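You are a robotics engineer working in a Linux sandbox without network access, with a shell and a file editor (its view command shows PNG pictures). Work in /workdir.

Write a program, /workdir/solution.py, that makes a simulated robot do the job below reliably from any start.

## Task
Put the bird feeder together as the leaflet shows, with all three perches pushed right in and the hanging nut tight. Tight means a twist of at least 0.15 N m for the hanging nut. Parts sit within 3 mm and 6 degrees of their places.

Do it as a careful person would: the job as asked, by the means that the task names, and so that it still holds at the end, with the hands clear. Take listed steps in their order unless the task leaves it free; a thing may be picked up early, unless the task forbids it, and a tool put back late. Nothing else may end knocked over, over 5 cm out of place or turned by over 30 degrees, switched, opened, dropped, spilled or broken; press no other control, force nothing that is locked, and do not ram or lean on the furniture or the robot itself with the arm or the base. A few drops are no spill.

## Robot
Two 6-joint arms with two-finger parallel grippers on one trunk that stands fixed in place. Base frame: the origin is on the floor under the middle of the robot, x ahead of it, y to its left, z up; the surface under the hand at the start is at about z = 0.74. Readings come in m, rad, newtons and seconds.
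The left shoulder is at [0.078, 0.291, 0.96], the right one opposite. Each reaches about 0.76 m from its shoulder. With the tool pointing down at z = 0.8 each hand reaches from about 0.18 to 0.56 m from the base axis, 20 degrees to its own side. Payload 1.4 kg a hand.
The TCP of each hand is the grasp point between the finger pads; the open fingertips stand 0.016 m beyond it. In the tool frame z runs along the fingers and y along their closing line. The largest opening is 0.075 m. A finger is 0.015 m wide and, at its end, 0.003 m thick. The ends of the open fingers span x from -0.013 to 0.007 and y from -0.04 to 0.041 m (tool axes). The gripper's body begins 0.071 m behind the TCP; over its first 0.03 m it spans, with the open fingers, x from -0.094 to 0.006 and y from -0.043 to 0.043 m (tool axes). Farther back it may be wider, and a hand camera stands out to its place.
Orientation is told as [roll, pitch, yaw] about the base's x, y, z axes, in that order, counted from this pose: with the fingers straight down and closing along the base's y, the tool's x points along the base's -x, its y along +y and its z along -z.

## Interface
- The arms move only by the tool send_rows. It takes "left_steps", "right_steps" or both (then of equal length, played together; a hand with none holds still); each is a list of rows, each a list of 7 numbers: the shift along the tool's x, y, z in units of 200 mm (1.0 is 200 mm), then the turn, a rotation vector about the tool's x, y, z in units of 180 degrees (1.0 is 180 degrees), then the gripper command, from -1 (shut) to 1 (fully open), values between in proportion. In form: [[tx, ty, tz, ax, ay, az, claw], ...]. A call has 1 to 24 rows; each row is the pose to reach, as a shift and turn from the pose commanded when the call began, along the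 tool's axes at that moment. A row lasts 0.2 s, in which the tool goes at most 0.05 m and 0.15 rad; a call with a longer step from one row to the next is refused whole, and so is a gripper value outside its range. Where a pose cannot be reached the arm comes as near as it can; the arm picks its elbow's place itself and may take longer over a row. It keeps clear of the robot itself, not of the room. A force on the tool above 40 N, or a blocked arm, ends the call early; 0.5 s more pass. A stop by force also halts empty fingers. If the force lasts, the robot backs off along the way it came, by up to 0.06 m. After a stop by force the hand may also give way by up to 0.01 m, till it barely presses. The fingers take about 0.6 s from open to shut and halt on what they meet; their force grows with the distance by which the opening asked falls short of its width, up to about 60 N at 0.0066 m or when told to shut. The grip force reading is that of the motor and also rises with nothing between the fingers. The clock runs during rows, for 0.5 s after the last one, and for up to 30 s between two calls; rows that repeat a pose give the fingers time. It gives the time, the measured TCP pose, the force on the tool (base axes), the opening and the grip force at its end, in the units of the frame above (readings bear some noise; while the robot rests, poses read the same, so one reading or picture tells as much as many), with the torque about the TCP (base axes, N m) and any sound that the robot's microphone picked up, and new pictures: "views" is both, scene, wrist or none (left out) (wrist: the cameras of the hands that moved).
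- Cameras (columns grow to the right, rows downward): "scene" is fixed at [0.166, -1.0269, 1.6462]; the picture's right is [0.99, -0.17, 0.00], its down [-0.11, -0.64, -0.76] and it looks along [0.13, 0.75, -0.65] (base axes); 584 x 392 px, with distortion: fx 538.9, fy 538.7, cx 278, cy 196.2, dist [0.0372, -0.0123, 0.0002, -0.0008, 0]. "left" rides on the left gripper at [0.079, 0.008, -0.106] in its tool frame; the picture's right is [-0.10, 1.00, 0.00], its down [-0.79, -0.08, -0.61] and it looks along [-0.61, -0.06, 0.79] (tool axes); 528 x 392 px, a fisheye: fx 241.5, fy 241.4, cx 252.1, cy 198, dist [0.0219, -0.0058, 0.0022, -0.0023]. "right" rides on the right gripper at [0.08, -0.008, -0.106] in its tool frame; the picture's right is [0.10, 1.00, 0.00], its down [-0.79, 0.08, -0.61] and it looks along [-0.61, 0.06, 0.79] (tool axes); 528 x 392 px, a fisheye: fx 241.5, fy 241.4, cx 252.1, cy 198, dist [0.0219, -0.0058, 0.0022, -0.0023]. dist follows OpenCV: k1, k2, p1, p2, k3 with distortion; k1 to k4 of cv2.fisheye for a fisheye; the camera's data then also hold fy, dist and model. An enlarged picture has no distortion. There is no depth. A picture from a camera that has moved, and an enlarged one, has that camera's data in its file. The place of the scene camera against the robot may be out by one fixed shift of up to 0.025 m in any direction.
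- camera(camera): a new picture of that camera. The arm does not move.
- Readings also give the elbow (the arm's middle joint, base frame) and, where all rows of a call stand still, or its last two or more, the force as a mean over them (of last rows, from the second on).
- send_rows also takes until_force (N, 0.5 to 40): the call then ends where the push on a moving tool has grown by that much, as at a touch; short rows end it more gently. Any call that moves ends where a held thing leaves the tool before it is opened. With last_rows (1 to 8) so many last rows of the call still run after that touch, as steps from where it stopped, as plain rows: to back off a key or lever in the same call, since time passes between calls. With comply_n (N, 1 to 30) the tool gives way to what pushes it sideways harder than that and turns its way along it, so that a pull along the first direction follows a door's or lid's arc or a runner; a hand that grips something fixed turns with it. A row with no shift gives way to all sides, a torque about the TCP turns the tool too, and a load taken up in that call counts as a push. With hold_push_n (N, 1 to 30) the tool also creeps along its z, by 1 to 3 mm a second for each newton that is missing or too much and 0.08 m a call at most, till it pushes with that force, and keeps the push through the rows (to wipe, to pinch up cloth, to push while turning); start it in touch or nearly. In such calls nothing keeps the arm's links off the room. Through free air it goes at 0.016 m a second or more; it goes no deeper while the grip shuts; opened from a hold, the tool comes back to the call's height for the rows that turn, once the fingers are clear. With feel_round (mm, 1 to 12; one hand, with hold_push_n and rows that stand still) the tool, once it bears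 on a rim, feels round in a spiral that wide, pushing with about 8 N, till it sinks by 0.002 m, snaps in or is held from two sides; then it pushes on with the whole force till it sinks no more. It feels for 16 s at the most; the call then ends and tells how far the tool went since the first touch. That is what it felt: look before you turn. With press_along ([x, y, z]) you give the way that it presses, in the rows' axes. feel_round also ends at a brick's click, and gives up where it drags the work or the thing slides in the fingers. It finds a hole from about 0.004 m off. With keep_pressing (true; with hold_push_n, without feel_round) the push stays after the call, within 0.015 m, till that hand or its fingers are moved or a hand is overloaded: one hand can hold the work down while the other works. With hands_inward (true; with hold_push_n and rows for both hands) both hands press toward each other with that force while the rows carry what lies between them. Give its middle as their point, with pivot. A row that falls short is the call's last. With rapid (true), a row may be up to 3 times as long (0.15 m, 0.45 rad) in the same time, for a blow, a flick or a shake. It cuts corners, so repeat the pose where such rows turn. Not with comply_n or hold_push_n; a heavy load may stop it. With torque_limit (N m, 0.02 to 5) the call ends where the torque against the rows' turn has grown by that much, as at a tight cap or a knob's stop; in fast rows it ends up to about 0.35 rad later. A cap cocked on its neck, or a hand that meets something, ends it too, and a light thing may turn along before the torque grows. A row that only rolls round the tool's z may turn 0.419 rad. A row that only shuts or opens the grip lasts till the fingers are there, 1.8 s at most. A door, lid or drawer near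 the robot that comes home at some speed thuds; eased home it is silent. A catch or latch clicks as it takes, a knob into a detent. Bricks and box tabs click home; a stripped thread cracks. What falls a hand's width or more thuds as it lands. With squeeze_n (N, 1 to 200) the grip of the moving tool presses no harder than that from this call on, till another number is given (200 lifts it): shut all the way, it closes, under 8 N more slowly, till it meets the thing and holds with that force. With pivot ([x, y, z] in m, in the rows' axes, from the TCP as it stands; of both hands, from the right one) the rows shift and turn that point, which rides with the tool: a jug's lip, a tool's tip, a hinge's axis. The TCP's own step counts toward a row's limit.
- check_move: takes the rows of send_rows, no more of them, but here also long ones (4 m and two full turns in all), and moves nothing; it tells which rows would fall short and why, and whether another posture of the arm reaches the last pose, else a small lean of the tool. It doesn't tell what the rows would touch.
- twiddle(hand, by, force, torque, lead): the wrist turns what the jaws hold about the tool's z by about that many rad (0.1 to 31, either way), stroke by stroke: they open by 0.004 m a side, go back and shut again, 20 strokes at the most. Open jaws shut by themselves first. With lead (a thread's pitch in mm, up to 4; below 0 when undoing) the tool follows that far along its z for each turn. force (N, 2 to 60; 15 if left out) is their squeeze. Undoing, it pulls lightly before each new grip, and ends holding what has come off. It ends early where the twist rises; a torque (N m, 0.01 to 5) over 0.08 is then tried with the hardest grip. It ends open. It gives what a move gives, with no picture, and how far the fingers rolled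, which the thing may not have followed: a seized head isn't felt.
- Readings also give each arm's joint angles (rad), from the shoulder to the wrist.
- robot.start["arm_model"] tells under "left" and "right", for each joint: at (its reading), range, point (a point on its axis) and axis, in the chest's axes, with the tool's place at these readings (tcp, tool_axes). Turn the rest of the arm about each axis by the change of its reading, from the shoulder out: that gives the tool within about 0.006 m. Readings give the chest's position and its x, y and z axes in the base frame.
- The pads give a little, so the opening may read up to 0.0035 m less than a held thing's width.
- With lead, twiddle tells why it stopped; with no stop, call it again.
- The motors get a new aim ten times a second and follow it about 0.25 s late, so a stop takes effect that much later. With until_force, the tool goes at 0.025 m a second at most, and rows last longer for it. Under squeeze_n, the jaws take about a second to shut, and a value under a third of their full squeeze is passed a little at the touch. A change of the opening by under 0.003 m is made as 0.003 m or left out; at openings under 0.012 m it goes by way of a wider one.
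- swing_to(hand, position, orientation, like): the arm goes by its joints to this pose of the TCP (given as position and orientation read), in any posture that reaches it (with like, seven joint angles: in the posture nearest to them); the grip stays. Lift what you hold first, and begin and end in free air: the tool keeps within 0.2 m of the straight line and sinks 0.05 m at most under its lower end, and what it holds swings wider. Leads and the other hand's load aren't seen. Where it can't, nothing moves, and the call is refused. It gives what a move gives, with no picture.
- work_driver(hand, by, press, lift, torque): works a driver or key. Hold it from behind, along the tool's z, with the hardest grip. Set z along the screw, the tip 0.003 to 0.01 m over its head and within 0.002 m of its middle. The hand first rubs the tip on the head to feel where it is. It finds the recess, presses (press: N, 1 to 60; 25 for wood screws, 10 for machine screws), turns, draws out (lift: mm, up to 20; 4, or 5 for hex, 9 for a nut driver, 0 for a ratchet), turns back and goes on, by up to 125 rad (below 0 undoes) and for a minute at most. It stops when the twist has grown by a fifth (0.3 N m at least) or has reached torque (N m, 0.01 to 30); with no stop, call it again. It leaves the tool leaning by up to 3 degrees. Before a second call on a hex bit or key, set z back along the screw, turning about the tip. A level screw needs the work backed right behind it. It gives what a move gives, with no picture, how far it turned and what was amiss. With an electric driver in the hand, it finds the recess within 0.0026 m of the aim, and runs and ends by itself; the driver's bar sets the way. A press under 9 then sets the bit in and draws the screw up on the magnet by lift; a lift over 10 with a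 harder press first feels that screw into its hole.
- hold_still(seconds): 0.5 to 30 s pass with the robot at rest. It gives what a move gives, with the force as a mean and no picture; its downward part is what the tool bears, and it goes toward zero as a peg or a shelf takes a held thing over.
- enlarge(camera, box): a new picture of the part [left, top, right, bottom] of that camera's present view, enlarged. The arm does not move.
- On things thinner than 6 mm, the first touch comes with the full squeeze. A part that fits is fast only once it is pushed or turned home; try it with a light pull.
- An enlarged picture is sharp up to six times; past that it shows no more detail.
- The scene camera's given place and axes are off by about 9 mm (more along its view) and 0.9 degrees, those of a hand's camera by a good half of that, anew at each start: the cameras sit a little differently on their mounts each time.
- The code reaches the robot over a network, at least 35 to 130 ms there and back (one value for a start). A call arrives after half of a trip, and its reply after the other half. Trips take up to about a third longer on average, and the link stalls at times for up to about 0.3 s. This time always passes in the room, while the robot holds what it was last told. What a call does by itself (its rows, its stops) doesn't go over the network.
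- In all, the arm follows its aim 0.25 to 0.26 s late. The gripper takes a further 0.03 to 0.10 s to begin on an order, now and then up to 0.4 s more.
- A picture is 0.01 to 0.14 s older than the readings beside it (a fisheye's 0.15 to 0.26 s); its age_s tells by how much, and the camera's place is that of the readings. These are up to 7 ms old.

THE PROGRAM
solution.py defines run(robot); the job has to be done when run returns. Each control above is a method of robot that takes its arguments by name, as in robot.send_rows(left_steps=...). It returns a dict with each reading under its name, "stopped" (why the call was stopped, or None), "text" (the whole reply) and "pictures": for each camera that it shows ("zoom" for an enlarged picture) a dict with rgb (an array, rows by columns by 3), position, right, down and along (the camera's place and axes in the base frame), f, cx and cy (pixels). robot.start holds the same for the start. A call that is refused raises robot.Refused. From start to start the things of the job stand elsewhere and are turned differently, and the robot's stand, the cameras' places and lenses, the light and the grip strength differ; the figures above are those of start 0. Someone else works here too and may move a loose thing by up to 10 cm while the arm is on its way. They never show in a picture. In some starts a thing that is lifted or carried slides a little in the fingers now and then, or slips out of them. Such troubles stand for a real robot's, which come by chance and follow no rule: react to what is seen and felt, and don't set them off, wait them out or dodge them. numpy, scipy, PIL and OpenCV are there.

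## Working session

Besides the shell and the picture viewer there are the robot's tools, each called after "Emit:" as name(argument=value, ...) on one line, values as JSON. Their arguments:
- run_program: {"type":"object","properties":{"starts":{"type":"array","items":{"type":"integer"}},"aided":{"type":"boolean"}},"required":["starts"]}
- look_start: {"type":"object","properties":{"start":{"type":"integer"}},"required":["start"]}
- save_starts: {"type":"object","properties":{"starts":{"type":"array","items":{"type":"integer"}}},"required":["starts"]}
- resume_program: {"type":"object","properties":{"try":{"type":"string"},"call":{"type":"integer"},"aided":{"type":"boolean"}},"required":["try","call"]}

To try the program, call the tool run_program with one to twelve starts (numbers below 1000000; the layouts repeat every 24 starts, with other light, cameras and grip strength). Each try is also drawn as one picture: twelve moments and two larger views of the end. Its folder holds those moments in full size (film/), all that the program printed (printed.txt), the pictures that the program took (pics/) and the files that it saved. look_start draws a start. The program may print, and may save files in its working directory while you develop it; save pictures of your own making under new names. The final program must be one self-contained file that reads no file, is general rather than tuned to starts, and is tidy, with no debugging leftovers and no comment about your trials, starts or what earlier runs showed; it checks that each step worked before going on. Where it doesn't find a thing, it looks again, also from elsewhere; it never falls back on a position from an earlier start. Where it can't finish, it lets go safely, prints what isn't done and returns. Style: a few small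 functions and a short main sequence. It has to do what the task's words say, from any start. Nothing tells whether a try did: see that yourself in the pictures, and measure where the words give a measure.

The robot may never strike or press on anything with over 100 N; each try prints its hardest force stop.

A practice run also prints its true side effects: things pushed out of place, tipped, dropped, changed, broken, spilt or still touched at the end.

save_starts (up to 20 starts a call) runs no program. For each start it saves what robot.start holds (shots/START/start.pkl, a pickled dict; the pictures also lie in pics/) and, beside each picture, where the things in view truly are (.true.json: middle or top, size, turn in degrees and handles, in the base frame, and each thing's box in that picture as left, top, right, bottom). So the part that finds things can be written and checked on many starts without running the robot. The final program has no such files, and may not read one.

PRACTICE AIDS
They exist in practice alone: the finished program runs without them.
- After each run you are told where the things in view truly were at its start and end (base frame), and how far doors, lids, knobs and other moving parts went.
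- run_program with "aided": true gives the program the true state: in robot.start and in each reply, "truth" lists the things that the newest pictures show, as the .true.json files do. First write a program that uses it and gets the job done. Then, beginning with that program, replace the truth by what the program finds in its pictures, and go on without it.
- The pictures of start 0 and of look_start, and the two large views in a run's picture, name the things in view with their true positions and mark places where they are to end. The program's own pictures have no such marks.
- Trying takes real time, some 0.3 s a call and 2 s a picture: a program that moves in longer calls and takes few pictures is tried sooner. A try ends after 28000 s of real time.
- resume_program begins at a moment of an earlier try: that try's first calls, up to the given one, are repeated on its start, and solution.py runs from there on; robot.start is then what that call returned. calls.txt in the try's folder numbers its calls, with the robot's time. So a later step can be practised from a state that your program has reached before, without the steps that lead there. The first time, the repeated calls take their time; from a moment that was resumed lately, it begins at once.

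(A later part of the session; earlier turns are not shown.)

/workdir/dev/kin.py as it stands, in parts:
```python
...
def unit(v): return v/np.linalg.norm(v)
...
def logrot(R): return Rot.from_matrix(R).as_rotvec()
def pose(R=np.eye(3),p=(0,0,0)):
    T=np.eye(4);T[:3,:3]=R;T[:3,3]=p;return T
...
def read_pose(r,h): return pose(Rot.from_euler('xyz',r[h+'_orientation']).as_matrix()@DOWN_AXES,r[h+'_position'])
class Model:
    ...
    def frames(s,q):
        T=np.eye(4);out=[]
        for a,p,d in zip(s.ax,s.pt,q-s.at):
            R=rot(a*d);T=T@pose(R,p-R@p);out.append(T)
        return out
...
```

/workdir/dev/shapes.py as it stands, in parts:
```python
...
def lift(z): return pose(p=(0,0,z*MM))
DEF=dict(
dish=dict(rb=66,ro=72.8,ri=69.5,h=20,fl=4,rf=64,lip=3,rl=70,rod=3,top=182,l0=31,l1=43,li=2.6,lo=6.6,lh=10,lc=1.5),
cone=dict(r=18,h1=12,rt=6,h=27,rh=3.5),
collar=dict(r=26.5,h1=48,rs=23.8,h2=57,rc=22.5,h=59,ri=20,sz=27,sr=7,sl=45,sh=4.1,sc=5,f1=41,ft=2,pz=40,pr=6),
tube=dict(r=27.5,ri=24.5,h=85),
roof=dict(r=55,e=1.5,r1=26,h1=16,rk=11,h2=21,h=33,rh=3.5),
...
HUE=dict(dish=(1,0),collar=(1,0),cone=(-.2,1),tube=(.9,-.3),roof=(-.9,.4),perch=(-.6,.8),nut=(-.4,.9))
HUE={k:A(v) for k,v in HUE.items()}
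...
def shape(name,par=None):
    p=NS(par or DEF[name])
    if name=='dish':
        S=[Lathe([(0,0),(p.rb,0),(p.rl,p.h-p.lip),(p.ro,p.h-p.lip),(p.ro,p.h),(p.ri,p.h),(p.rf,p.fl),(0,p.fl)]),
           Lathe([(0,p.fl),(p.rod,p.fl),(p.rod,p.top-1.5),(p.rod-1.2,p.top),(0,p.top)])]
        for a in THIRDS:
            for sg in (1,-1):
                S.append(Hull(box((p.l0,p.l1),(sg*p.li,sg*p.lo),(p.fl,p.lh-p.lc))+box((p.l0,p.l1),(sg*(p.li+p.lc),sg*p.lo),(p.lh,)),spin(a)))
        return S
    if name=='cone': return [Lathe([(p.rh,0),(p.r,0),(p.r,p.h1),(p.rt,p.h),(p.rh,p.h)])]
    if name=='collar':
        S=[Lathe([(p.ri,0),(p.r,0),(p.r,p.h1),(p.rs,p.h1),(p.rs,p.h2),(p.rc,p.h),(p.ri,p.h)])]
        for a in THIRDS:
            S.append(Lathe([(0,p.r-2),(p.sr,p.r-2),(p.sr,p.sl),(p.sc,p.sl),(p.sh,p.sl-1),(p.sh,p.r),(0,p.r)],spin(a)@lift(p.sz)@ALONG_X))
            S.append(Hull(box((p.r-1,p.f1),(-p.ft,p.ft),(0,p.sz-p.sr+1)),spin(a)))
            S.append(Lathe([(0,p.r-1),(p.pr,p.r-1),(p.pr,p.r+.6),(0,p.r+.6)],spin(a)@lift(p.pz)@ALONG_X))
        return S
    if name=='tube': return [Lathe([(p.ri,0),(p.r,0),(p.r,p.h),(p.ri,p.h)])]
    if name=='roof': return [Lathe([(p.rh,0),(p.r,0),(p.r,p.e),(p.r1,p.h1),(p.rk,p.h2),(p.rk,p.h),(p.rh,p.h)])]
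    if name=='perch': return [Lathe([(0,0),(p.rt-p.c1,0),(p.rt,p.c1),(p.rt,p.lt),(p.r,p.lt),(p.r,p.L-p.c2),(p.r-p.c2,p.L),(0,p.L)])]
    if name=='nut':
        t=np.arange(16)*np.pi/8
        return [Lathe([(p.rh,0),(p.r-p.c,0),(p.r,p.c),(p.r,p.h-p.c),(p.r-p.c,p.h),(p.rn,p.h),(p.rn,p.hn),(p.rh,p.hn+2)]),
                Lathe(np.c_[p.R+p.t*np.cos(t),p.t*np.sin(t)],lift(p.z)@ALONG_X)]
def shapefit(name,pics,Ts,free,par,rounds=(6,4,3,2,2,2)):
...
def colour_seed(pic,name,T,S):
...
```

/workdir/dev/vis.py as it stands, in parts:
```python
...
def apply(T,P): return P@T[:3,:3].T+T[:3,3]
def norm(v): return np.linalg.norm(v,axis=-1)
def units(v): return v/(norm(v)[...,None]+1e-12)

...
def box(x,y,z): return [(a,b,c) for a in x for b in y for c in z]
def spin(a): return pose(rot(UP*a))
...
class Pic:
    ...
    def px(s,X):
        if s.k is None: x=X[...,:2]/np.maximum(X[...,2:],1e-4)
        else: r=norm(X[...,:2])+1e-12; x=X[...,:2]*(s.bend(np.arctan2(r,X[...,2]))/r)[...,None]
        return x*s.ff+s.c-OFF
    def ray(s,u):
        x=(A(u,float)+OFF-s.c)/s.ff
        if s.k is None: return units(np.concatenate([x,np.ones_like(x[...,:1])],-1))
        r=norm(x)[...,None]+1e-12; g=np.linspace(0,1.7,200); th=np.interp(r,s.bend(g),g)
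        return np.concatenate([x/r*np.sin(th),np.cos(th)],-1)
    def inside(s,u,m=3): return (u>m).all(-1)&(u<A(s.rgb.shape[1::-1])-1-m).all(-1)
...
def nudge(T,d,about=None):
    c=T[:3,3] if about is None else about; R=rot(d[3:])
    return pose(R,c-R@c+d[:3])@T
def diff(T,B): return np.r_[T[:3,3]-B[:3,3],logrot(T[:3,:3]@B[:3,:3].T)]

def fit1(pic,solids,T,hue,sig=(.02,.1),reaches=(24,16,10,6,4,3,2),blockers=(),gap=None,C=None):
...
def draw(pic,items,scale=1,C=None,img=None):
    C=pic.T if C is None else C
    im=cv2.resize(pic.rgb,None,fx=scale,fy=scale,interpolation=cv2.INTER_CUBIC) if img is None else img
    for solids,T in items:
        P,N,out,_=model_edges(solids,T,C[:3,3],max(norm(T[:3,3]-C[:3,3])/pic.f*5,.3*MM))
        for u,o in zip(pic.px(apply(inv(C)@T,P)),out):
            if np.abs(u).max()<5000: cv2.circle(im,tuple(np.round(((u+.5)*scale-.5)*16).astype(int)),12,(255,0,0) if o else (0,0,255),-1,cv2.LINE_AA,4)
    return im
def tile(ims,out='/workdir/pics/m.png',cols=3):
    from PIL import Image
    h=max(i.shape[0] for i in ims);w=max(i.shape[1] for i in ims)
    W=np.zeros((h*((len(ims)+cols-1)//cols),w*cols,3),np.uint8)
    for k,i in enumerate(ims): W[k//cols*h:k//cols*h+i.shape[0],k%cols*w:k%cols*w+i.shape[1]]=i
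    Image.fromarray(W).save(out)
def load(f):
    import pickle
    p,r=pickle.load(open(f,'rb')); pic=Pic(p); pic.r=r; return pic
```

```bash
cd /workdir; cat > /tmp/t2.py <<'E'
import sys,pickle,glob,time; sys.path.insert(0,'/workdir/dev')
from shapes import *
par,names,Ts=pickle.load(open('/tmp/dishfit.pkl','rb'))
S=shape('dish',par); ims=[]
for i in (1,41):
    p=load(names[i]); im=draw(p,[(S,Ts[i])],2); u=(p.px(apply(inv(p.T)@Ts[i],A([0,0,.01])))*2).astype(int)
    ims.append(im[max(0,u[1]-280):u[1]+300,max(0,u[0]-400):u[0]+400])
im=cv2.imread('/workdir/runs/005_start8/dish3.png')[...,::-1]; ims.append(im)
im=cv2.imread('/workdir/runs/005_start8/dish2.png')[...,::-1]; ims.append(im)
tile(ims,cols=2)
E
python3 /tmp/t2.py
```

```text
(no output)
```

View /workdir/pics/m.png

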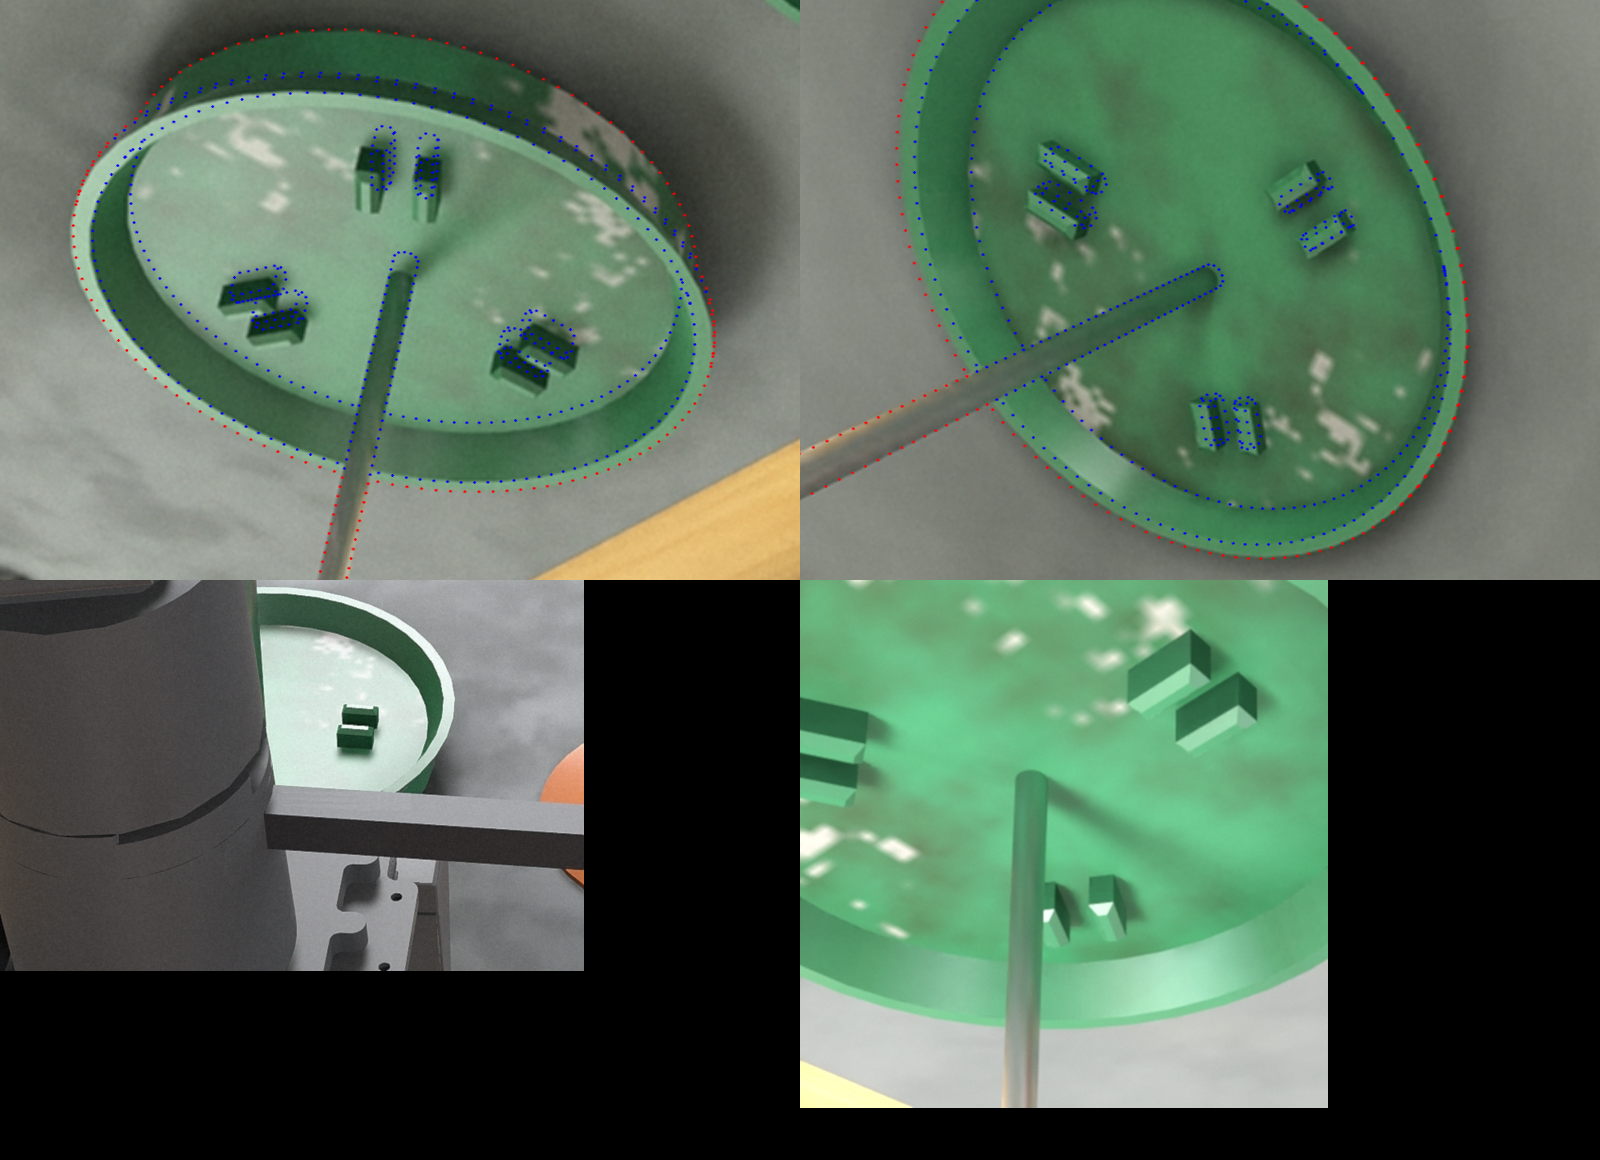

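```bash
cd /workdir; python3 - <<'E'
s=open('dev/shapes.py').read()
s=s.replace("box((p.l0,p.l1),(sg*(p.li+p.lc),sg*p.lo),(p.lh,))","box((p.l0+p.le,p.l1-p.le),(sg*p.lm,),(p.lh,))")
s=s.replace("dish=dict(rb=66,ro=72.8,ri=69.5,h=20,fl=4,rf=64,lip=3,rl=70,rod=3,top=182,l0=31,l1=43,li=2.6,lo=6.6,lh=10,lc=1.5)","dish=dict(rb=66,ro=72.8,ri=68.5,h=22,fl=8,rf=64,lip=3,rl=70,rod=3,top=182,l0=30,l1=43,li=3.2,lo=8.2,lh=18,lc=3,lm=5.7,le=1)")
open('dev/shapes.py','w').write(s)
E
cat > /tmp/t.py <<'E'
import sys,pickle,glob,time; sys.path.insert(0,'/workdir/dev')
from shapes import *
np.set_printoptions(precision=4,suppress=True,linewidth=200)
_,names,Ts=pickle.load(open('/tmp/dishfit.pkl','rb'))
par=dict(DEF['dish'])
pics=[load(f) for f in names]; Ts=[T@lift(-2) for T in Ts]
free=[k for k in par if k not in('ro',)]
for it in range(2):
    S=shape('dish',par)
    Ts=[fit1(p,S,T,HUE['dish'],reaches=(12,8,6,4,3))[0] for p,T in zip(pics,Ts)]
    par,Ts=shapefit('dish',pics,Ts,free,par,(6,4,3,3,2))
pickle.dump((par,names,Ts),open('/tmp/dishfit2.pkl','wb'))
S=shape('dish',par); ims=[]
for i in (1,41):
    p=load(names[i]); im=draw(p,[(S,Ts[i])],2); u=(p.px(apply(inv(p.T)@Ts[i],A([0,0,.01])))*2).astype(int)
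    ims.append(im[max(0,u[1]-280):u[1]+300,max(0,u[0]-400):u[0]+400])
tile(ims,cols=2)
E
time python3 /tmp/t.py | cut -c1-500
```

```text
dish {'rb': 65.55, 'ro': 72.8, 'ri': 68.48, 'h': 22.52, 'fl': 11.39, 'rf': 62.91, 'lip': 1.86, 'rl': 68.43, 'rod': 2.84, 'top': 180.96, 'l0': 30.96, 'l1': 43.56, 'li': 3.63, 'lo': 8.32, 'lh': 18.55, 'lc': 1.92, 'lm': 5.48, 'le': -0.3} sd [0.03 0.01 0.05 0.05 0.01 0.04 0.44 0.01 0.16 0.02 0.02 0.01 0.01 0.05 0.04 0.02 0.04] res [0.36 0.33 0.44 0.3  0.33 0.36 0.39 0.37 0.32 0.32 0.32 0.34 0.37 0.29 0.32 0.36 0.35 0.27 0.35 0.39 0.29 0.28 0.32 0.39 0.32 0.39 0.36 0.42 0.32 0.36 0.35 0.36 0.37 0.37 
 0.33 0.39 0.43 0.33 0.37 0.4  0.35 0.33 0.53 0.49 0.37 0.27 0.32 0.4  0.42 0.31 0.35 0.39 0.29 0.63 0.39 0.64 0.39 0.46 0.41 0.37 0.37 0.43 0.33 0.43 0.47 0.4  0.44 0.4  0.4  0.41 0.43 0.45]
dish {'rb': 65.54, 'ro': 72.8, 'ri': 68.44, 'h': 22.5, 'fl': 11.8, 'rf': 62.68, 'lip': 0.0, 'rl': 68.45, 'rod': 2.84, 'top': 179.79, 'l0': 30.98, 'l1': 43.69, 'li': 3.64, 'lo': 8.49, 'lh': 19.1, 'lc': 1.61, 'lm': 5.13, 'le': -0.58} sd [0.03 0.01 0.04 0.04 0.01 0.01 0.01 0.01 0.12 0.02 0.02 0.01 0.01 0.05 0.04 0.02 0.04] res [0.25 0.2  0.35 0.23 0.23 0.25 0.25 0.25 0.23 0.24 0.23 0.23 0.26 0.28 0.24 0.26 0.27 0.26 0.25 0.23 0.2  0.22 0.24 0.24 0.19 0.27 0.26 0.25 0.23 0.24 0.27 0.25 0.27 0.25 0.2
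 0.25 0.26 0.26 0.25 0.25 0.21 0.24 0.18 0.28 0.3  0.27 0.2  0.2  0.32 0.31 0.2  0.24 0.26 0.26 0.39 0.26 0.56 0.32 0.32 0.29 0.3  0.25 0.22 0.3  0.28 0.52 0.27 0.27 0.3  0.24 0.22 0.28 0.37]
real	2m58.045s
user	2m56.343s
sys	0m2.060s
```

View /workdir/pics/m.png

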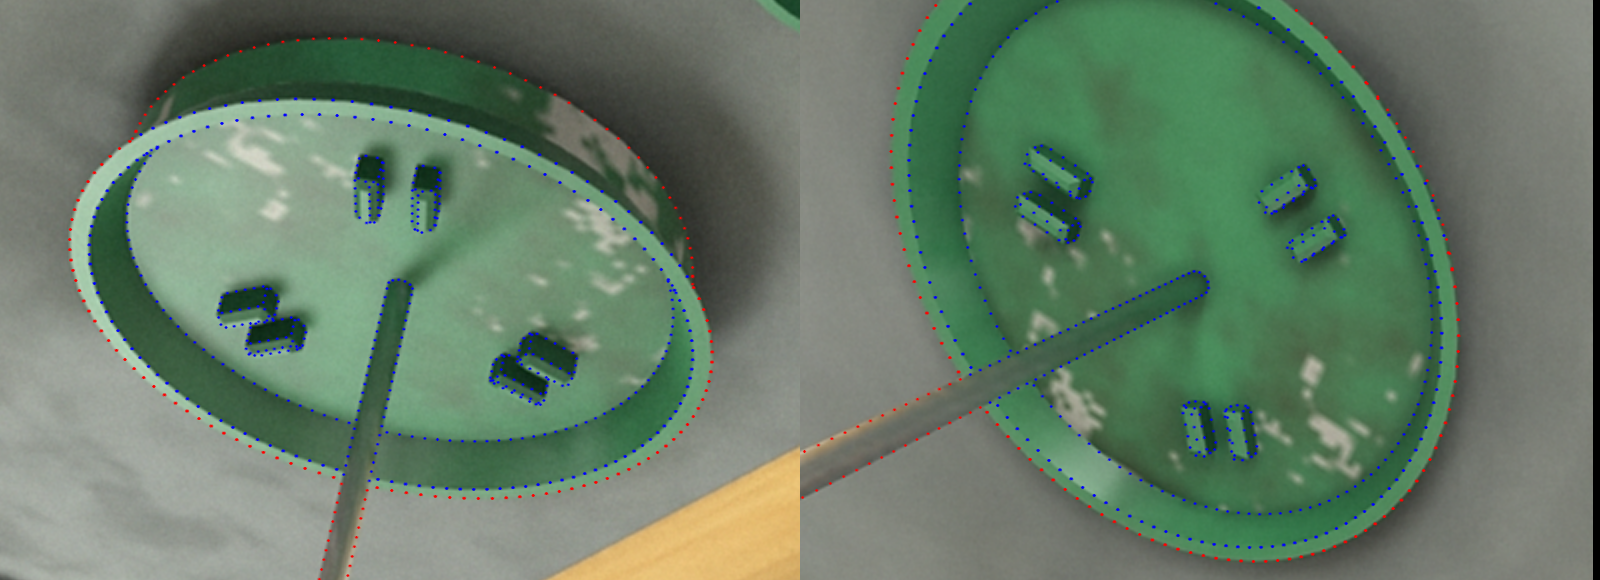

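```bash
cd /workdir; cat > /tmp/k.py <<'E'
import sys,pickle,glob,time; sys.path.insert(0,'/workdir/dev')
from shapes import *
from scipy.optimize import least_squares
np.set_printoptions(precision=2,suppress=True,linewidth=200)
par,names,Ts=pickle.load(open('/tmp/dishfit2.pkl','rb'))
K6=[0,1,3,4,5,6]
def grav(m,q):
    F=m.frames(q); pts=[(1,(m.pt[1]+m.pt[2])/2,1.5),(2,(m.pt[2]+m.pt[3])/2,1.0),(3,m.W,.5),(4,m.W+m.T0[:3,2]*.02,.4),(5,m.W+m.T0[:3,2]*.08,.7)]
    tau=np.zeros(6)
    for j in range(6):
        a=F[j][:3,:3]@m.ax[j]; p=apply(F[j],m.pt[j])
        for k,c,w in pts:
            if k>=j: tau[j]+=a@np.cross(apply(F[k],c)-p,[0,0,-9.8*w])
    return tau
for run,T0 in (('007_start1',pose(rot(UP*np.radians(92+30)),[.445,.035,.749])),('007_start8',pose(rot(UP*np.radians(-90+30)),[.407,-.002,.749]))):
  st=pickle.load(open(f'runs/{run}/start.pkl','rb'))
  for h in ('left','right'):
    m=Model(st,h); D=[]
    for f,T in zip(names,Ts):
        if run in f and h in f:
            p=load(f); D.append((p.T,read_pose(p.r,h),inv(p.T)@T,A(p.r[h+'_joint angles'])[K6],f))
    Xs=[inv(t)@c for c,t,_,_,_ in D]; X=pose(Rot.from_matrix([x[:3,:3] for x in Xs]).mean().as_matrix(),np.mean([x[:3,3] for x in Xs],0))
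    print(run,h,len(D),'mount',X[:3,3]*1e3,logrot(X[:3,:3])*57.3)
    Q=[m.ik(c@inv(X)) for c,*_ in D]; G=[grav(m,q) for q in Q]
    def res(x,mode):
        out=[]
        for (c,t,M,_,_),q,g in zip(D,Q,G):
            M=M.copy(); M[:3,3]*=1+x[12]
            dq=x[:6].copy()
            if mode>0: dq+=x[13:19]*g
            if mode>1: dq+=x[19:25]*np.tanh(g/.05)
            C=m.fk(q+dq)@X@pose(rot(x[9:12]),x[6:9])
            out.append(diff(C@M,nudge(T0,np.r_[0,0,0,0,0,x[25]]))*[1e3,1e3,1e3,200,200,100])
        return A(out)
    for mode in (0,1,2):
        pri=np.r_[[.1]*6,[.01]*3,[.02]*3,.05,[.02]*6,[.02]*6,.01]
        s=least_squares(lambda x:np.r_[res(x,mode).ravel(),x/pri],np.zeros(26),loss='soft_l1'); x=s.x; r=res(x,mode)
        print(' mode',mode,'off',np.degrees(x[:6]),'cam',x[6:9]*1e3,np.degrees(x[9:12]),'scale',round(x[12],4),'k',np.degrees(x[13:19]),'bl',np.degrees(x[19:25]),'\n     medres mm/deg',np.median(abs(r),0)*1.48/[1,1,1,200/57.3,200/57.3,100/57.3])
E
python3 /tmp/k.py
```

```text
007_start1 left 24 mount [  79.87    7.94 -105.54] [-28.45 -31.36  91.74]
 mode 0 off [-0.29  0.76 -1.7   2.85  1.06 -2.11] cam [ 4.74 -7.5  -4.03] [ 0.47 -0.14 -0.17] scale 0.0297 k [0. 0. 0. 0. 0. 0.] bl [0. 0. 0. 0. 0. 0.] 
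     medres mm/deg [1.37 0.8  1.48 0.36 0.12 0.17]
 mode 1 off [-0.23  1.12 -2.95  2.88  1.09 -1.96] cam [ 4.91 -7.92 -3.54] [ 0.44 -0.12 -0.16] scale 0.0287 k [-0.   -0.05  0.21  0.14 -0.11  0.  ] bl [0. 0. 0. 0. 0. 0.] 
     medres mm/deg [0.91 0.75 1.32 0.35 0.2  0.17]
 mode 2 off [-0.17  1.09 -2.69  2.69  1.13 -1.95] cam [ 5.06 -7.44 -4.09] [ 0.46 -0.13 -0.18] scale 0.0289 k [-0.   -0.04  0.2  -0.15 -0.68  0.  ] bl [-0.    0.04 -0.1   0.19  0.13  0.01] 
     medres mm/deg [0.83 0.68 1.28 0.31 0.22 0.17]
007_start1 right 21 mount [  79.65   -7.83 -105.64] [-30.54 -27.63  81.1 ]
 mode 0 off [ 0.6  -0.56  2.32 -3.99 -0.13 -0.63] cam [ 3.53 -2.02  2.66] [0.11 0.44 0.17] scale -0.0021 k [0. 0. 0. 0. 0. 0.] bl [0. 0. 0. 0. 0. 0.] 
     medres mm/deg [1.19 1.18 1.47 0.29 0.43 0.2 ]
 mode 1 off [ 0.49 -2.54  2.58 -3.33 -0.27 -0.7 ] cam [ 3.7  -4.98  8.53] [0.17 0.43 0.15] scale -0.004 k [-0.    0.16 -0.09  0.63  1.32 -0.  ] bl [0. 0. 0. 0. 0. 0.] 
     medres mm/deg [0.76 1.1  0.73 0.11 0.18 0.23]
 mode 2 off [ 0.51 -2.34  3.41 -3.67 -0.27 -0.68] cam [ 3.7  -4.44  7.69] [0.17 0.42 0.15] scale -0.0039 k [-0.    0.15 -0.23  0.63  0.97 -0.  ] bl [ 0.   -0.09  0.12  0.15  0.04 -0.02] 
     medres mm/deg [0.72 1.01 0.78 0.14 0.19 0.23]
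007_start8 left 19 mount [  79.41    7.57 -104.92] [-28.49 -31.33  91.73]
 mode 0 off [-1.39  0.72 -1.7   3.65 -0.42 -0.34] cam [-1.3  -5.63 -3.59] [ 0.29 -0.04  0.03] scale 0.0248 k [0. 0. 0. 0. 0. 0.] bl [0. 0. 0. 0. 0. 0.] 
     medres mm/deg [1.2  0.78 1.04 0.27 0.11 0.15]
 mode 1 off [-1.15  0.91 -1.66  3.22 -0.2  -0.08] cam [-0.92 -5.16 -3.33] [ 0.29 -0.05 -0.  ] scale 0.0207 k [-0.   -0.02  0.03  0.54 -0.8  -0.  ] bl [0. 0. 0. 0. 0. 0.] 
     medres mm/deg [1.12 0.72 1.07 0.31 0.16 0.19]
 mode 2 off [-1.13  0.87 -1.52  3.17 -0.21 -0.05] cam [-0.88 -5.02 -3.57] [ 0.31 -0.04 -0.01] scale 0.021 k [ 0.   -0.02  0.02  0.47 -1.11 -0.  ] bl [-0.    0.03 -0.06  0.03  0.09 -0.01] 
     medres mm/deg [1.06 0.62 1.04 0.28 0.17 0.2 ]
007_start8 right 13 mount [  79.56   -7.8  -105.8 ] [-30.61 -27.71  81.02]
 mode 0 off [ 0.54 -1.79  4.03 -5.22  0.14  4.44] cam [0.7  2.66 1.21] [-0.91 -0.25 -0.04] scale -0.017 k [0. 0. 0. 0. 0. 0.] bl [0. 0. 0. 0. 0. 0.] 
     medres mm/deg [0.92 1.03 1.54 0.18 0.4  0.31]
 mode 1 off [ 0.54 -3.95  5.63 -4.4   0.06  4.27] cam [-1.03 -0.67  4.59] [-1.04 -0.09  0.14] scale -0.0149 k [ 0.    0.25 -0.42  1.15  1.76 -0.  ] bl [0. 0. 0. 0. 0. 0.] 
     medres mm/deg [0.69 0.84 1.24 0.15 0.39 0.33]
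 mode 2 off [ 0.52 -3.84  5.49 -4.28  0.03  4.2 ] cam [-1.14 -1.03  5.18] [-1.02 -0.07  0.16] scale -0.0153 k [-0.    0.25 -0.44  1.31  1.09 -0.  ] bl [-0.   -0.13  0.16 -0.05  0.17 -0.01] 
     medres mm/deg [0.66 1.09 1.13 0.16 0.38 0.31]
```

```bash
cd /workdir; cat > /tmp/f.py <<'E'
import sys,pickle,glob,time; sys.path.insert(0,'/workdir/dev')
from shapes import *
from scipy.optimize import least_squares
np.set_printoptions(precision=3,suppress=True,linewidth=200)
# consistency zoom vs fisheye
for run in ('007_start1','007_start8'):
 for h in ('left','right'):
  A_,B_=[],[]
  for f in sorted(glob.glob(f'runs/{run}/kz_{h}*.pkl')):
    z=load(f); p=load(f.replace('kz_','k_'))
    g=np.stack(np.meshgrid(np.arange(528),np.arange(528)),-1); u=p.px(z.ray(g)@(z.T[:3,:3].T@p.T[:3,:3])).astype(np.float32)
    w=cv2.remap(p.rgb,u[...,0],u[...,1],cv2.INTER_CUBIC)[...,1]; zz=cv2.GaussianBlur(z.rgb,(0,0),2.5)[...,1]
    c=cv2.goodFeaturesToTrack(zz,30,.05,30); c2,st,e=cv2.calcOpticalFlowPyrLK(zz,w,c,None,winSize=(41,41))
    a=p.px(z.ray(c[:,0])); b=p.px(z.ray(c2[:,0])); ok=(st[:,0]>0)&p.inside(a,15)&z.inside(c[:,0],25)
    A_.append(a[ok]-p.c);B_.append((b-a)[ok])
  a=np.concatenate(A_);d=np.concatenate(B_)
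  s=least_squares(lambda x:(a*x[0]+x[1:3]+a*x[3]*(a**2).sum(1)[:,None]/241**2-d).ravel(),np.zeros(4),loss='cauchy',f_scale=.2)
  print(run,h,'zoom vs fisheye scale,shift,k',s.x,np.median(abs(s.fun)))
# self-calibration from pairs
sift=cv2.SIFT_create(1500,contrastThreshold=.015)
for run in ('007_start1','007_start8'):
 for h in ('left','right'):
  P=[load(f) for f in sorted(glob.glob(f'runs/{run}/k_{h}*.pkl'))]
  F=[sift.detectAndCompute(cv2.cvtColor(cv2.resize(p.rgb,None,fx=2,fy=2,interpolation=cv2.INTER_CUBIC),cv2.COLOR_RGB2GRAY),None) for p in P]
  pairs=[]
  for i in range(len(P)):
   for j in range(i):
    m=[a for a,b in cv2.BFMatcher().knnMatch(F[i][1],F[j][1],2) if a.distance<.7*b.distance]
    if len(m)<15: continue
    u=(A([F[i][0][a.queryIdx].pt for a in m])-.5)/2-.25; v=(A([F[j][0][a.trainIdx].pt for a in m])-.5)/2-.25
    k=norm(u-v)>4; u,v=u[k],v[k]
    a,b=P[i].ray(u),P[j].ray(v); k=(a[:,2]>.3)&(b[:,2]>.3); u,v,a,b=u[k],v[k],a[k],b[k]
    if len(u)<15: continue
    E,k=cv2.findEssentialMat(a[:,:2]/a[:,2:],b[:,:2]/b[:,2:],np.eye(3),cv2.RANSAC,.999,.01)
    if k.sum()>15: pairs.append((i,j,u[k[:,0]>0],v[k[:,0]>0]))
  def res(x):
    p=P[0]; p.ff=A([241.5,241.4])*(1+x[0]); p.c=A([252.1,198])+x[1:3]*100; out=[]
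    Ts=[nudge(q.T,x[4+6*i:10+6*i]) for i,q in enumerate(P)]
    p.k=k0+[x[3],0,0,0]
    for i,j,u,v in pairs:
        a=p.ray(u)@Ts[i][:3,:3].T; b=p.ray(v)@Ts[j][:3,:3].T; t=unit(Ts[i][:3,3]-Ts[j][:3,3])
        na,nb=np.cross(t,a),np.cross(t,b); out.append((na*b).sum(1)/np.sqrt((na**2).sum(1)+(nb**2).sum(1))*241)
    return np.r_[np.concatenate(out),x[4:]*np.tile([10,10,10,2,2,2],len(P))]
  k0=P[0].k.copy(); print(P[0].ff,P[0].c,k0)
  x=np.zeros(4+6*len(P))
  for fs in (3,.4): s=least_squares(res,x,loss='soft_l1' if fs>1 else 'cauchy',f_scale=fs,max_nfev=25); x=s.x
  print(run,h,len(pairs),'f,cx,cy,k1',x[:4]*[1,100,100,1],np.median(abs(s.fun)))
E
time python3 /tmp/f.py
```

```text
Still running in the background as job /tmp/bash_jobs.1000/bdaba50ba156 (pid 1482).
```

```bash
cat /tmp/bash_jobs.1000/bdaba50ba156/stdout; top -bn1 | head -10
```

```text
top - 08:03:20 up 39 min,  0 users,  load average: 1.61, 1.25, 0.90
Tasks: 83 total, 2 running, 81 sleep, 0 d-sleep, 0 stopped, 0 zombie
%Cpu(s): 48.8 us,  2.3 sy,  0.0 ni, 44.2 id,  0.0 wa,  0.0 hi,  0.0 si,  4.7 st 
MiB Mem :   3984.7 total,   2970.0 free,    709.0 used,    525.6 buff/cache     
MiB Swap:      0.0 total,      0.0 free,      0.0 used.   3275.8 avail Mem 

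  PID USER      PR  NI    VIRT    RES    SHR S  %CPU  %MEM     TIME+ COMMAND
 1485 agent     20   0  927628 425936  60672 R  97.8  10.4  10:38.56 python3.13
    1 root      10 -10   62268  11536   9300 S   0.0   0.3   0:11.63 process_a+
    2 root      20   0       0      0      0 S   0.0   0.0   0:00.00 kthreadd
```

```bash
kill -- -$(cat /tmp/bash_jobs.1000/bdaba50ba156/pid); cd /workdir; python3 - <<'E'
s=open('/tmp/f.py').read()
a=s.index("  def res(x):")
s=s[:a]+'''  I=np.concatenate([[i]*len(u) for i,j,u,v in pairs]);J=np.concatenate([[j]*len(u) for i,j,u,v in pairs]);U=np.concatenate([p[2] for p in pairs]);V=np.concatenate([p[3] for p in pairs])
  R0=A([q.T[:3,:3] for q in P]); p0=A([q.T[:3,3] for q in P]); k0=P[0].k.copy()
  def res(x):
    p=P[0]; p.ff=A([241.5,241.4])*(1+x[0]); p.c=A([252.1,198])+x[1:3]*100; p.k=k0+[x[3],0,0,0]
    d=x[4:].reshape(-1,6); R=rot(d[:,3:])@R0; c=p0+d[:,:3]
    a=np.einsum('nij,nj->ni',R[I],p.ray(U)); b=np.einsum('nij,nj->ni',R[J],p.ray(V)); t=units(c[I]-c[J])
    na,nb=np.cross(t,a),np.cross(t,b); return (na*b).sum(1)/np.sqrt((na**2).sum(1)+(nb**2).sum(1))*241
  x=np.zeros(4+6*len(P)); W=np.r_[1,1,1,1,np.tile([10,10,10,2,2,2],len(P))]**2
  for fs in (10,5,3,2,1,.5,.4,.4,.3,.3):
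    r=res(x); Jm=np.stack([(res(x+e*1e-6)-r)/1e-6 for e in np.eye(len(x))],1); w=1/(1+(r/fs)**2)
    H=Jm.T@(Jm*w[:,None])+np.diag(W); x-=np.linalg.solve(H,Jm.T@(w*r)+W*x)
  print(run,h,len(pairs),len(r),'f,cx,cy,k1',x[:4]*[1,100,100,1],'sd',np.sqrt(np.diag(inv(H)))[:4]*.3*[1,100,100,1],np.median(abs(r)))
'''
open('/tmp/f.py','w').write(s)
E
time timeout 500 python3 -u /tmp/f.py
```

```text
007_start1 left zoom vs fisheye scale,shift,k [ 0.001 -0.161  0.066  0.   ] 1.0185703716953909
007_start1 right zoom vs fisheye scale,shift,k [-0.004  0.005 -0.057  0.009] 18.621407201181263
007_start8 left zoom vs fisheye scale,shift,k [-0.    -0.168  0.068  0.003] 0.7981400448459455
007_start8 right zoom vs fisheye scale,shift,k [-0.005  0.03  -0.19   0.002] 16.610777534517297
007_start1 left 305 20298 f,cx,cy,k1 [ 0.003  0.767  0.847 -0.001] sd [0.    0.141 0.175 0.   ] 0.12209597647871567
007_start1 right 227 17646 f,cx,cy,k1 [ 0.003 -0.682  1.04  -0.   ] sd [0.001 0.157 0.197 0.   ] 0.10851674367715293
007_start8 left 311 19994 f,cx,cy,k1 [ 0.002  0.485  0.999 -0.   ] sd [0.    0.173 0.166 0.   ] 0.11420504678527532
007_start8 right 81 4750 f,cx,cy,k1 [ 0.005  0.314  0.017 -0.001] sd [0.001 0.342 0.364 0.   ] 0.12088216728886057
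real	5m41.402s
user	5m31.053s
sys	0m13.137s
```

```bash
cd /workdir; python3 - <<'E'
s=open('/tmp/k.py').read()
a=s.index("    def res(x,mode):")
s=s[:a]+'''    Q=A(Q);G=A(G); Ms=[d[2] for d in D]
    # linearised: residual twist of the dish = Jq dq + Jx dx
    r0=[];Jq=[];Jx=[];Js=[];Jb=[];Jt=[];Jl=[]
    for q,M in zip(Q,Ms):
        F=m.frames(q); Tt=m.fk(q); C=Tt@X; Td=C@M; c=Td[:3,3]; r0.append(-diff(T0,Td))
        ax=[F[j][:3,:3]@m.ax[j] for j in range(6)]; pt=[apply(F[j],m.pt[j]) for j in range(6)]
        tw=lambda a,p:np.r_[np.cross(a,c-p),a]
        Jq.append(A([tw(a,p) for a,p in zip(ax,pt)]).T)
        Jx.append(A([np.r_[a,0,0,0] for a in C[:3,:3].T]+[tw(a,C[:3,3]) for a in C[:3,:3].T]).T)
        Js.append(np.r_[c-C[:3,3],0,0,0])
        Jb.append(A([np.r_[a,0,0,0] for a in np.eye(3)]+[tw(a,Tt[:3,3]) for a in np.eye(3)]).T)
        Jt.append(A([np.r_[a,0,0,0] for a in np.eye(3)]+[tw(a,m.pt[0]) for a in np.eye(3)]).T)
        Jl.append(A([np.r_[unit(pt[2]-pt[1]),0,0,0],np.r_[unit(pt[3]-pt[2]),0,0,0],np.r_[unit(apply(F[3],m.W)-pt[3]),0,0,0]]).T)
    r0,Jq,Jx,Js,Jb,Jt,Jl=map(A,(r0,Jq,Jx,Js,Jb,Jt,Jl))
    dq=np.diff(np.r_[Q[:1],Q],axis=0)
    ALL.append((run,h,r0,dict(off=(Jq,.1),cam=(Jx,np.r_[[.006]*3,[.02]*3]),scale=(Js[...,None],.03),tcp=(Jb,np.r_[[.01]*3,[.1]*3]),base=(Jt,np.r_[[.005]*3,[.02]*3]),link=(Jl,.005),
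      gain=(Jq*(Q-Q.mean(0))[:,None],.03),grav=(Jq*G[:,None],.02),play=(Jq*np.tanh(G/.05)[:,None],.02),dirn=(Jq*np.sign(dq)[:,None],.01),quad=(Jq*((Q-Q.mean(0))**2)[:,None],.02),
      yaw=(np.tile(A([0,0,0,0,0,1.])[:,None],(len(Q),1,1)),.006)),Js))
pickle.dump(ALL,open('/tmp/all.pkl','wb'))
'''
s=s.replace("K6=[0","ALL=[];K6=[0")
open('/tmp/k2.py','w').write(s)
E
python3 /tmp/k2.py >/dev/null; cat > /tmp/k3.py <<'E'
import pickle,numpy as np
np.set_printoptions(precision=2,suppress=True,linewidth=200)
ALL=pickle.load(open('/tmp/all.pkl','rb')); U=np.array([1e3]*3+[57.3]*3); W=np.array([1e3]*3+[250,250,150])
def go(keys,sc=0,v=0):
  out=[]
  for run,h,r0,B,Js in ALL:
    r0=r0+Js*sc
    J=np.concatenate([B[k][0] for k in keys],2); pri=np.concatenate([np.broadcast_to(B[k][1],B[k][0].shape[2]) for k in keys])
    w=np.ones(r0.shape)
    for it in range(6):
        Jf=(J*(W*w)[...,None]).reshape(-1,J.shape[2]); x=-np.linalg.solve(Jf.T@Jf+np.diag(1/pri**2),Jf.T@(r0*W*w).ravel()); r=r0+J@x; w=1/np.sqrt(1+(r*W/1.5)**2)
    out.append(r*U)
    if v:
        i=0;print('  ',run,h,end=' ')
        for k in keys:
            n=B[k][0].shape[2]; print(k,x[i:i+n]*(U if k in('cam','tcp','base') else 57.3 if k in ('off','grav','play','dirn') else 1e3 if k=='link' else 100),end=' '); i+=n
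        print()
  print(keys,sc,np.median(abs(np.concatenate(out)),0)*1.48)
b=['cam','yaw']
go(b)
for k in (['off'],['tcp'],['off','scale'],['off','tcp'],['off','base'],['off','link'],['off','gain'],['off','grav'],['off','play'],['off','dirn'],['off','grav','gain'],['off','grav','gain','dirn'],['off','grav','gain','quad'],['off','grav','link','base']): go(b+k)
go(b+['off','grav','gain','scale'],0,1)
go(b+['off','grav','tcp','scale'],0,1)
E
python3 /tmp/k3.py
```

```text
['cam', 'yaw'] 0 [5.16 9.25 3.48 1.53 1.27 0.31]
['cam', 'yaw', 'off'] 0 [1.82 1.74 1.82 0.24 0.16 0.22]
['cam', 'yaw', 'tcp'] 0 [1.44 4.87 2.1  0.7  0.31 0.21]
['cam', 'yaw', 'off', 'scale'] 0 [1.08 1.01 1.64 0.23 0.17 0.21]
['cam', 'yaw', 'off', 'tcp'] 0 [0.53 0.74 0.79 0.17 0.14 0.24]
['cam', 'yaw', 'off', 'base'] 0 [0.62 0.83 0.64 0.12 0.12 0.23]
['cam', 'yaw', 'off', 'link'] 0 [1.22 1.3  0.92 0.24 0.19 0.25]
['cam', 'yaw', 'off', 'gain'] 0 [0.92 0.92 1.06 0.19 0.16 0.34]
['cam', 'yaw', 'off', 'grav'] 0 [1.08 1.59 1.28 0.22 0.17 0.23]
['cam', 'yaw', 'off', 'play'] 0 [1.36 1.75 1.91 0.2  0.14 0.21]
['cam', 'yaw', 'off', 'dirn'] 0 [1.22 1.5  1.55 0.25 0.17 0.15]
['cam', 'yaw', 'off', 'grav', 'gain'] 0 [0.72 1.04 1.28 0.18 0.16 0.35]
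['cam', 'yaw', 'off', 'grav', 'gain', 'dirn'] 0 [0.62 0.82 0.96 0.17 0.18 0.32]
['cam', 'yaw', 'off', 'grav', 'gain', 'quad'] 0 [0.67 0.93 0.95 0.17 0.14 0.31]
['cam', 'yaw', 'off', 'grav', 'link', 'base'] 0 [0.64 0.78 0.38 0.1  0.07 0.21]
   007_start1 left cam [ 4.46 -8.91 -2.29  0.41  0.03 -0.33] yaw [-0.99] off [-0.31 -0.88 -2.32  3.17  1.05 -2.3 ] grav [-0.    0.24  0.02  0.93  0.15 -0.  ] gain [-0.23 -1.38  2.31  2.31 -0.18 -0.08] scale [2.79] 
   007_start1 right cam [ 3.27 -2.8   6.79  0.21  0.49  0.03] yaw [-1.82] off [ 0.68 -1.19  1.5  -4.09 -0.09 -0.38] grav [-0.   -0.01  0.25  0.28  0.12 -0.  ] gain [-0.23  0.7  -1.45  0.02 -0.74 -0.08] scale [-0.71] 
   007_start8 left cam [-1.21 -5.11 -2.38  0.28 -0.05  0.07] yaw [-2.07] off [-1.03  0.17 -2.48  3.19 -0.35 -0.06] grav [-0.    0.11  0.17  0.56  0.06 -0.  ] gain [-0.58 -1.09  0.5   0.67  0.58 -0.17] scale [1.64] 
   007_start8 right cam [-1.12  3.82  0.41 -0.87 -0.17  0.19] yaw [-1.65] off [ 0.69 -2.56  5.44 -5.91  0.19  4.37] grav [-0.    0.02 -0.08  0.89  0.02 -0.  ] gain [ 0.32  1.51 -1.49  0.51 -0.11  0.13] scale [-1.66] 
['cam', 'yaw', 'off', 'grav', 'gain', 'scale'] 0 [0.67 0.77 1.11 0.19 0.13 0.19]
   007_start1 left cam [ 5.49 -6.56 -0.05  0.43  0.01 -0.46] yaw [-0.05] off [ 0.08  0.05 -0.07  2.96  0.48 -2.04] grav [-0.    0.01 -0.08  0.44  0.93  0.  ] tcp [10.12 -2.18 -3.51  0.42 -0.99 -0.4 ] scale [0.3] 
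   007_start1 right cam [ 2.66 -3.34  6.54  0.36  0.54  0.13] yaw [-0.21] off [-0.59 -0.52 -0.17 -2.28 -0.47 -0.34] grav [-0.    0.06  0.03  0.19  0.81 -0.  ] tcp [-11.64   3.76  -1.56  -0.26  -0.5    0.3 ] scale [0.47] 
   007_start8 left cam [-0.29 -4.86 -0.13  0.32  0.   -0.01] yaw [-0.17] off [-0.01  0.05 -1.11  3.01 -0.76  0.54] grav [-0.    0.02  0.18  0.48  0.39 -0.  ] tcp [12.08  3.48  0.1   0.22 -0.89 -0.76] scale [0.31] 
   007_start8 right cam [-1.3   2.91  0.99 -0.76 -0.12  0.23] yaw [-0.15] off [-0.41 -0.99  2.57 -2.97 -0.02  4.01] grav [-0.    0.08 -0.34  0.44  0.61 -0.  ] tcp [-12.3    1.69  -4.02   0.09  -0.72  -0.25] scale [-0.66] 
['cam', 'yaw', 'off', 'grav', 'tcp', 'scale'] 0 [0.63 0.69 0.83 0.11 0.08 0.22]
```

```bash
cd /workdir; cat > /tmp/m1.py <<'E'
import sys,pickle,glob,time; sys.path.insert(0,'/workdir/dev')
from shapes import *
np.set_printoptions(precision=2,suppress=True,linewidth=200)
R='runs/005_start8/'
Z=.749
def nutpose(c,yaw):
    return pose(rot(UP*yaw)@rot(A([0,np.radians(110),0])),c)@lift(-21)
J=dict(cone=(['cone1','cone2'],pose(p=[.361,.169,Z]),'r'),collar=(['collar1','collar2'],pose(rot(UP*np.radians(103-90)),[.288,.284,Z]),'r'),
 tube=(['tube1'],pose(p=[.474,.31,Z]),'r'),roof=(['roof2'],pose(p=[.245,.015,Z]),'r'),
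 perch=(['perch1','perch2','perch3'],pose(rot(A([0,-np.pi/2,0])),[.319+.037,-.173,.763]),'L'),nut=(['nut1','nut2','nut3'],nutpose([.525,-.381,.758],np.radians(97)),'r'))
ims=[];out={}
for k,(fs,T0,fix) in J.items():
    S=shape(k); pics=[load(R+f+'.pkl') for f in fs]; Ts=[]
    for p in pics:
        best=None
        for y in ([0] if k!='collar' else np.radians([0,30,60,90])):
            T=colour_seed(p,k,T0@spin(y),S); c=fit1(p,S,T,HUE[k],reaches=(32,24,16,10,6,4))
            if best is None or c[2]>best[2]: best=c
        Ts.append(best[0]); print(k,diff(best[0],T0)*[1e3,1e3,1e3,57,57,57],round(best[2],2))
        ims.append(cv2.resize(draw(p,[(S,best[0])]),None,fx=.9,fy=.9,interpolation=cv2.INTER_AREA))
    out[k]=(fs,Ts)
pickle.dump(out,open('/tmp/m1.pkl','wb'))
tile(ims,cols=4)
E
python3 /tmp/m1.py
```

```text
cone [ 4.46 -6.79 10.03 -1.04 -3.72 -7.35] 0.08
cone [ -0.06 -12.58   4.59  -1.68  -1.9    0.25] 0.83
collar [ 1.15 -6.32  8.75 -1.72 -1.37 91.12] 0.39
collar [ -2.67 -14.13   4.55  -1.45  -4.1   -0.36] 0.4
tube [11.12  2.58 29.8   0.59 -4.5   0.75] 0.36
roof [  9.61 -12.64   2.    -1.93   2.14   0.08] 0.65
perch [-8.93 -5.69 -6.87 -0.8   2.44 -0.56] 0.19
perch [ 2.36 -4.65 -0.99 -2.22  1.66  4.58] 0.81
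perch [10.57 -7.09 -6.56 -0.74 -2.4  -4.43] 0.23
nut [-7.53 16.79 -8.97  2.79  5.18  6.03] 0.15
nut [-1.31  4.56  6.96  4.54  0.6   0.65] 0.19
nut [ 3.4   6.12  1.65 -7.31 -0.13  0.8 ] 0.18
```

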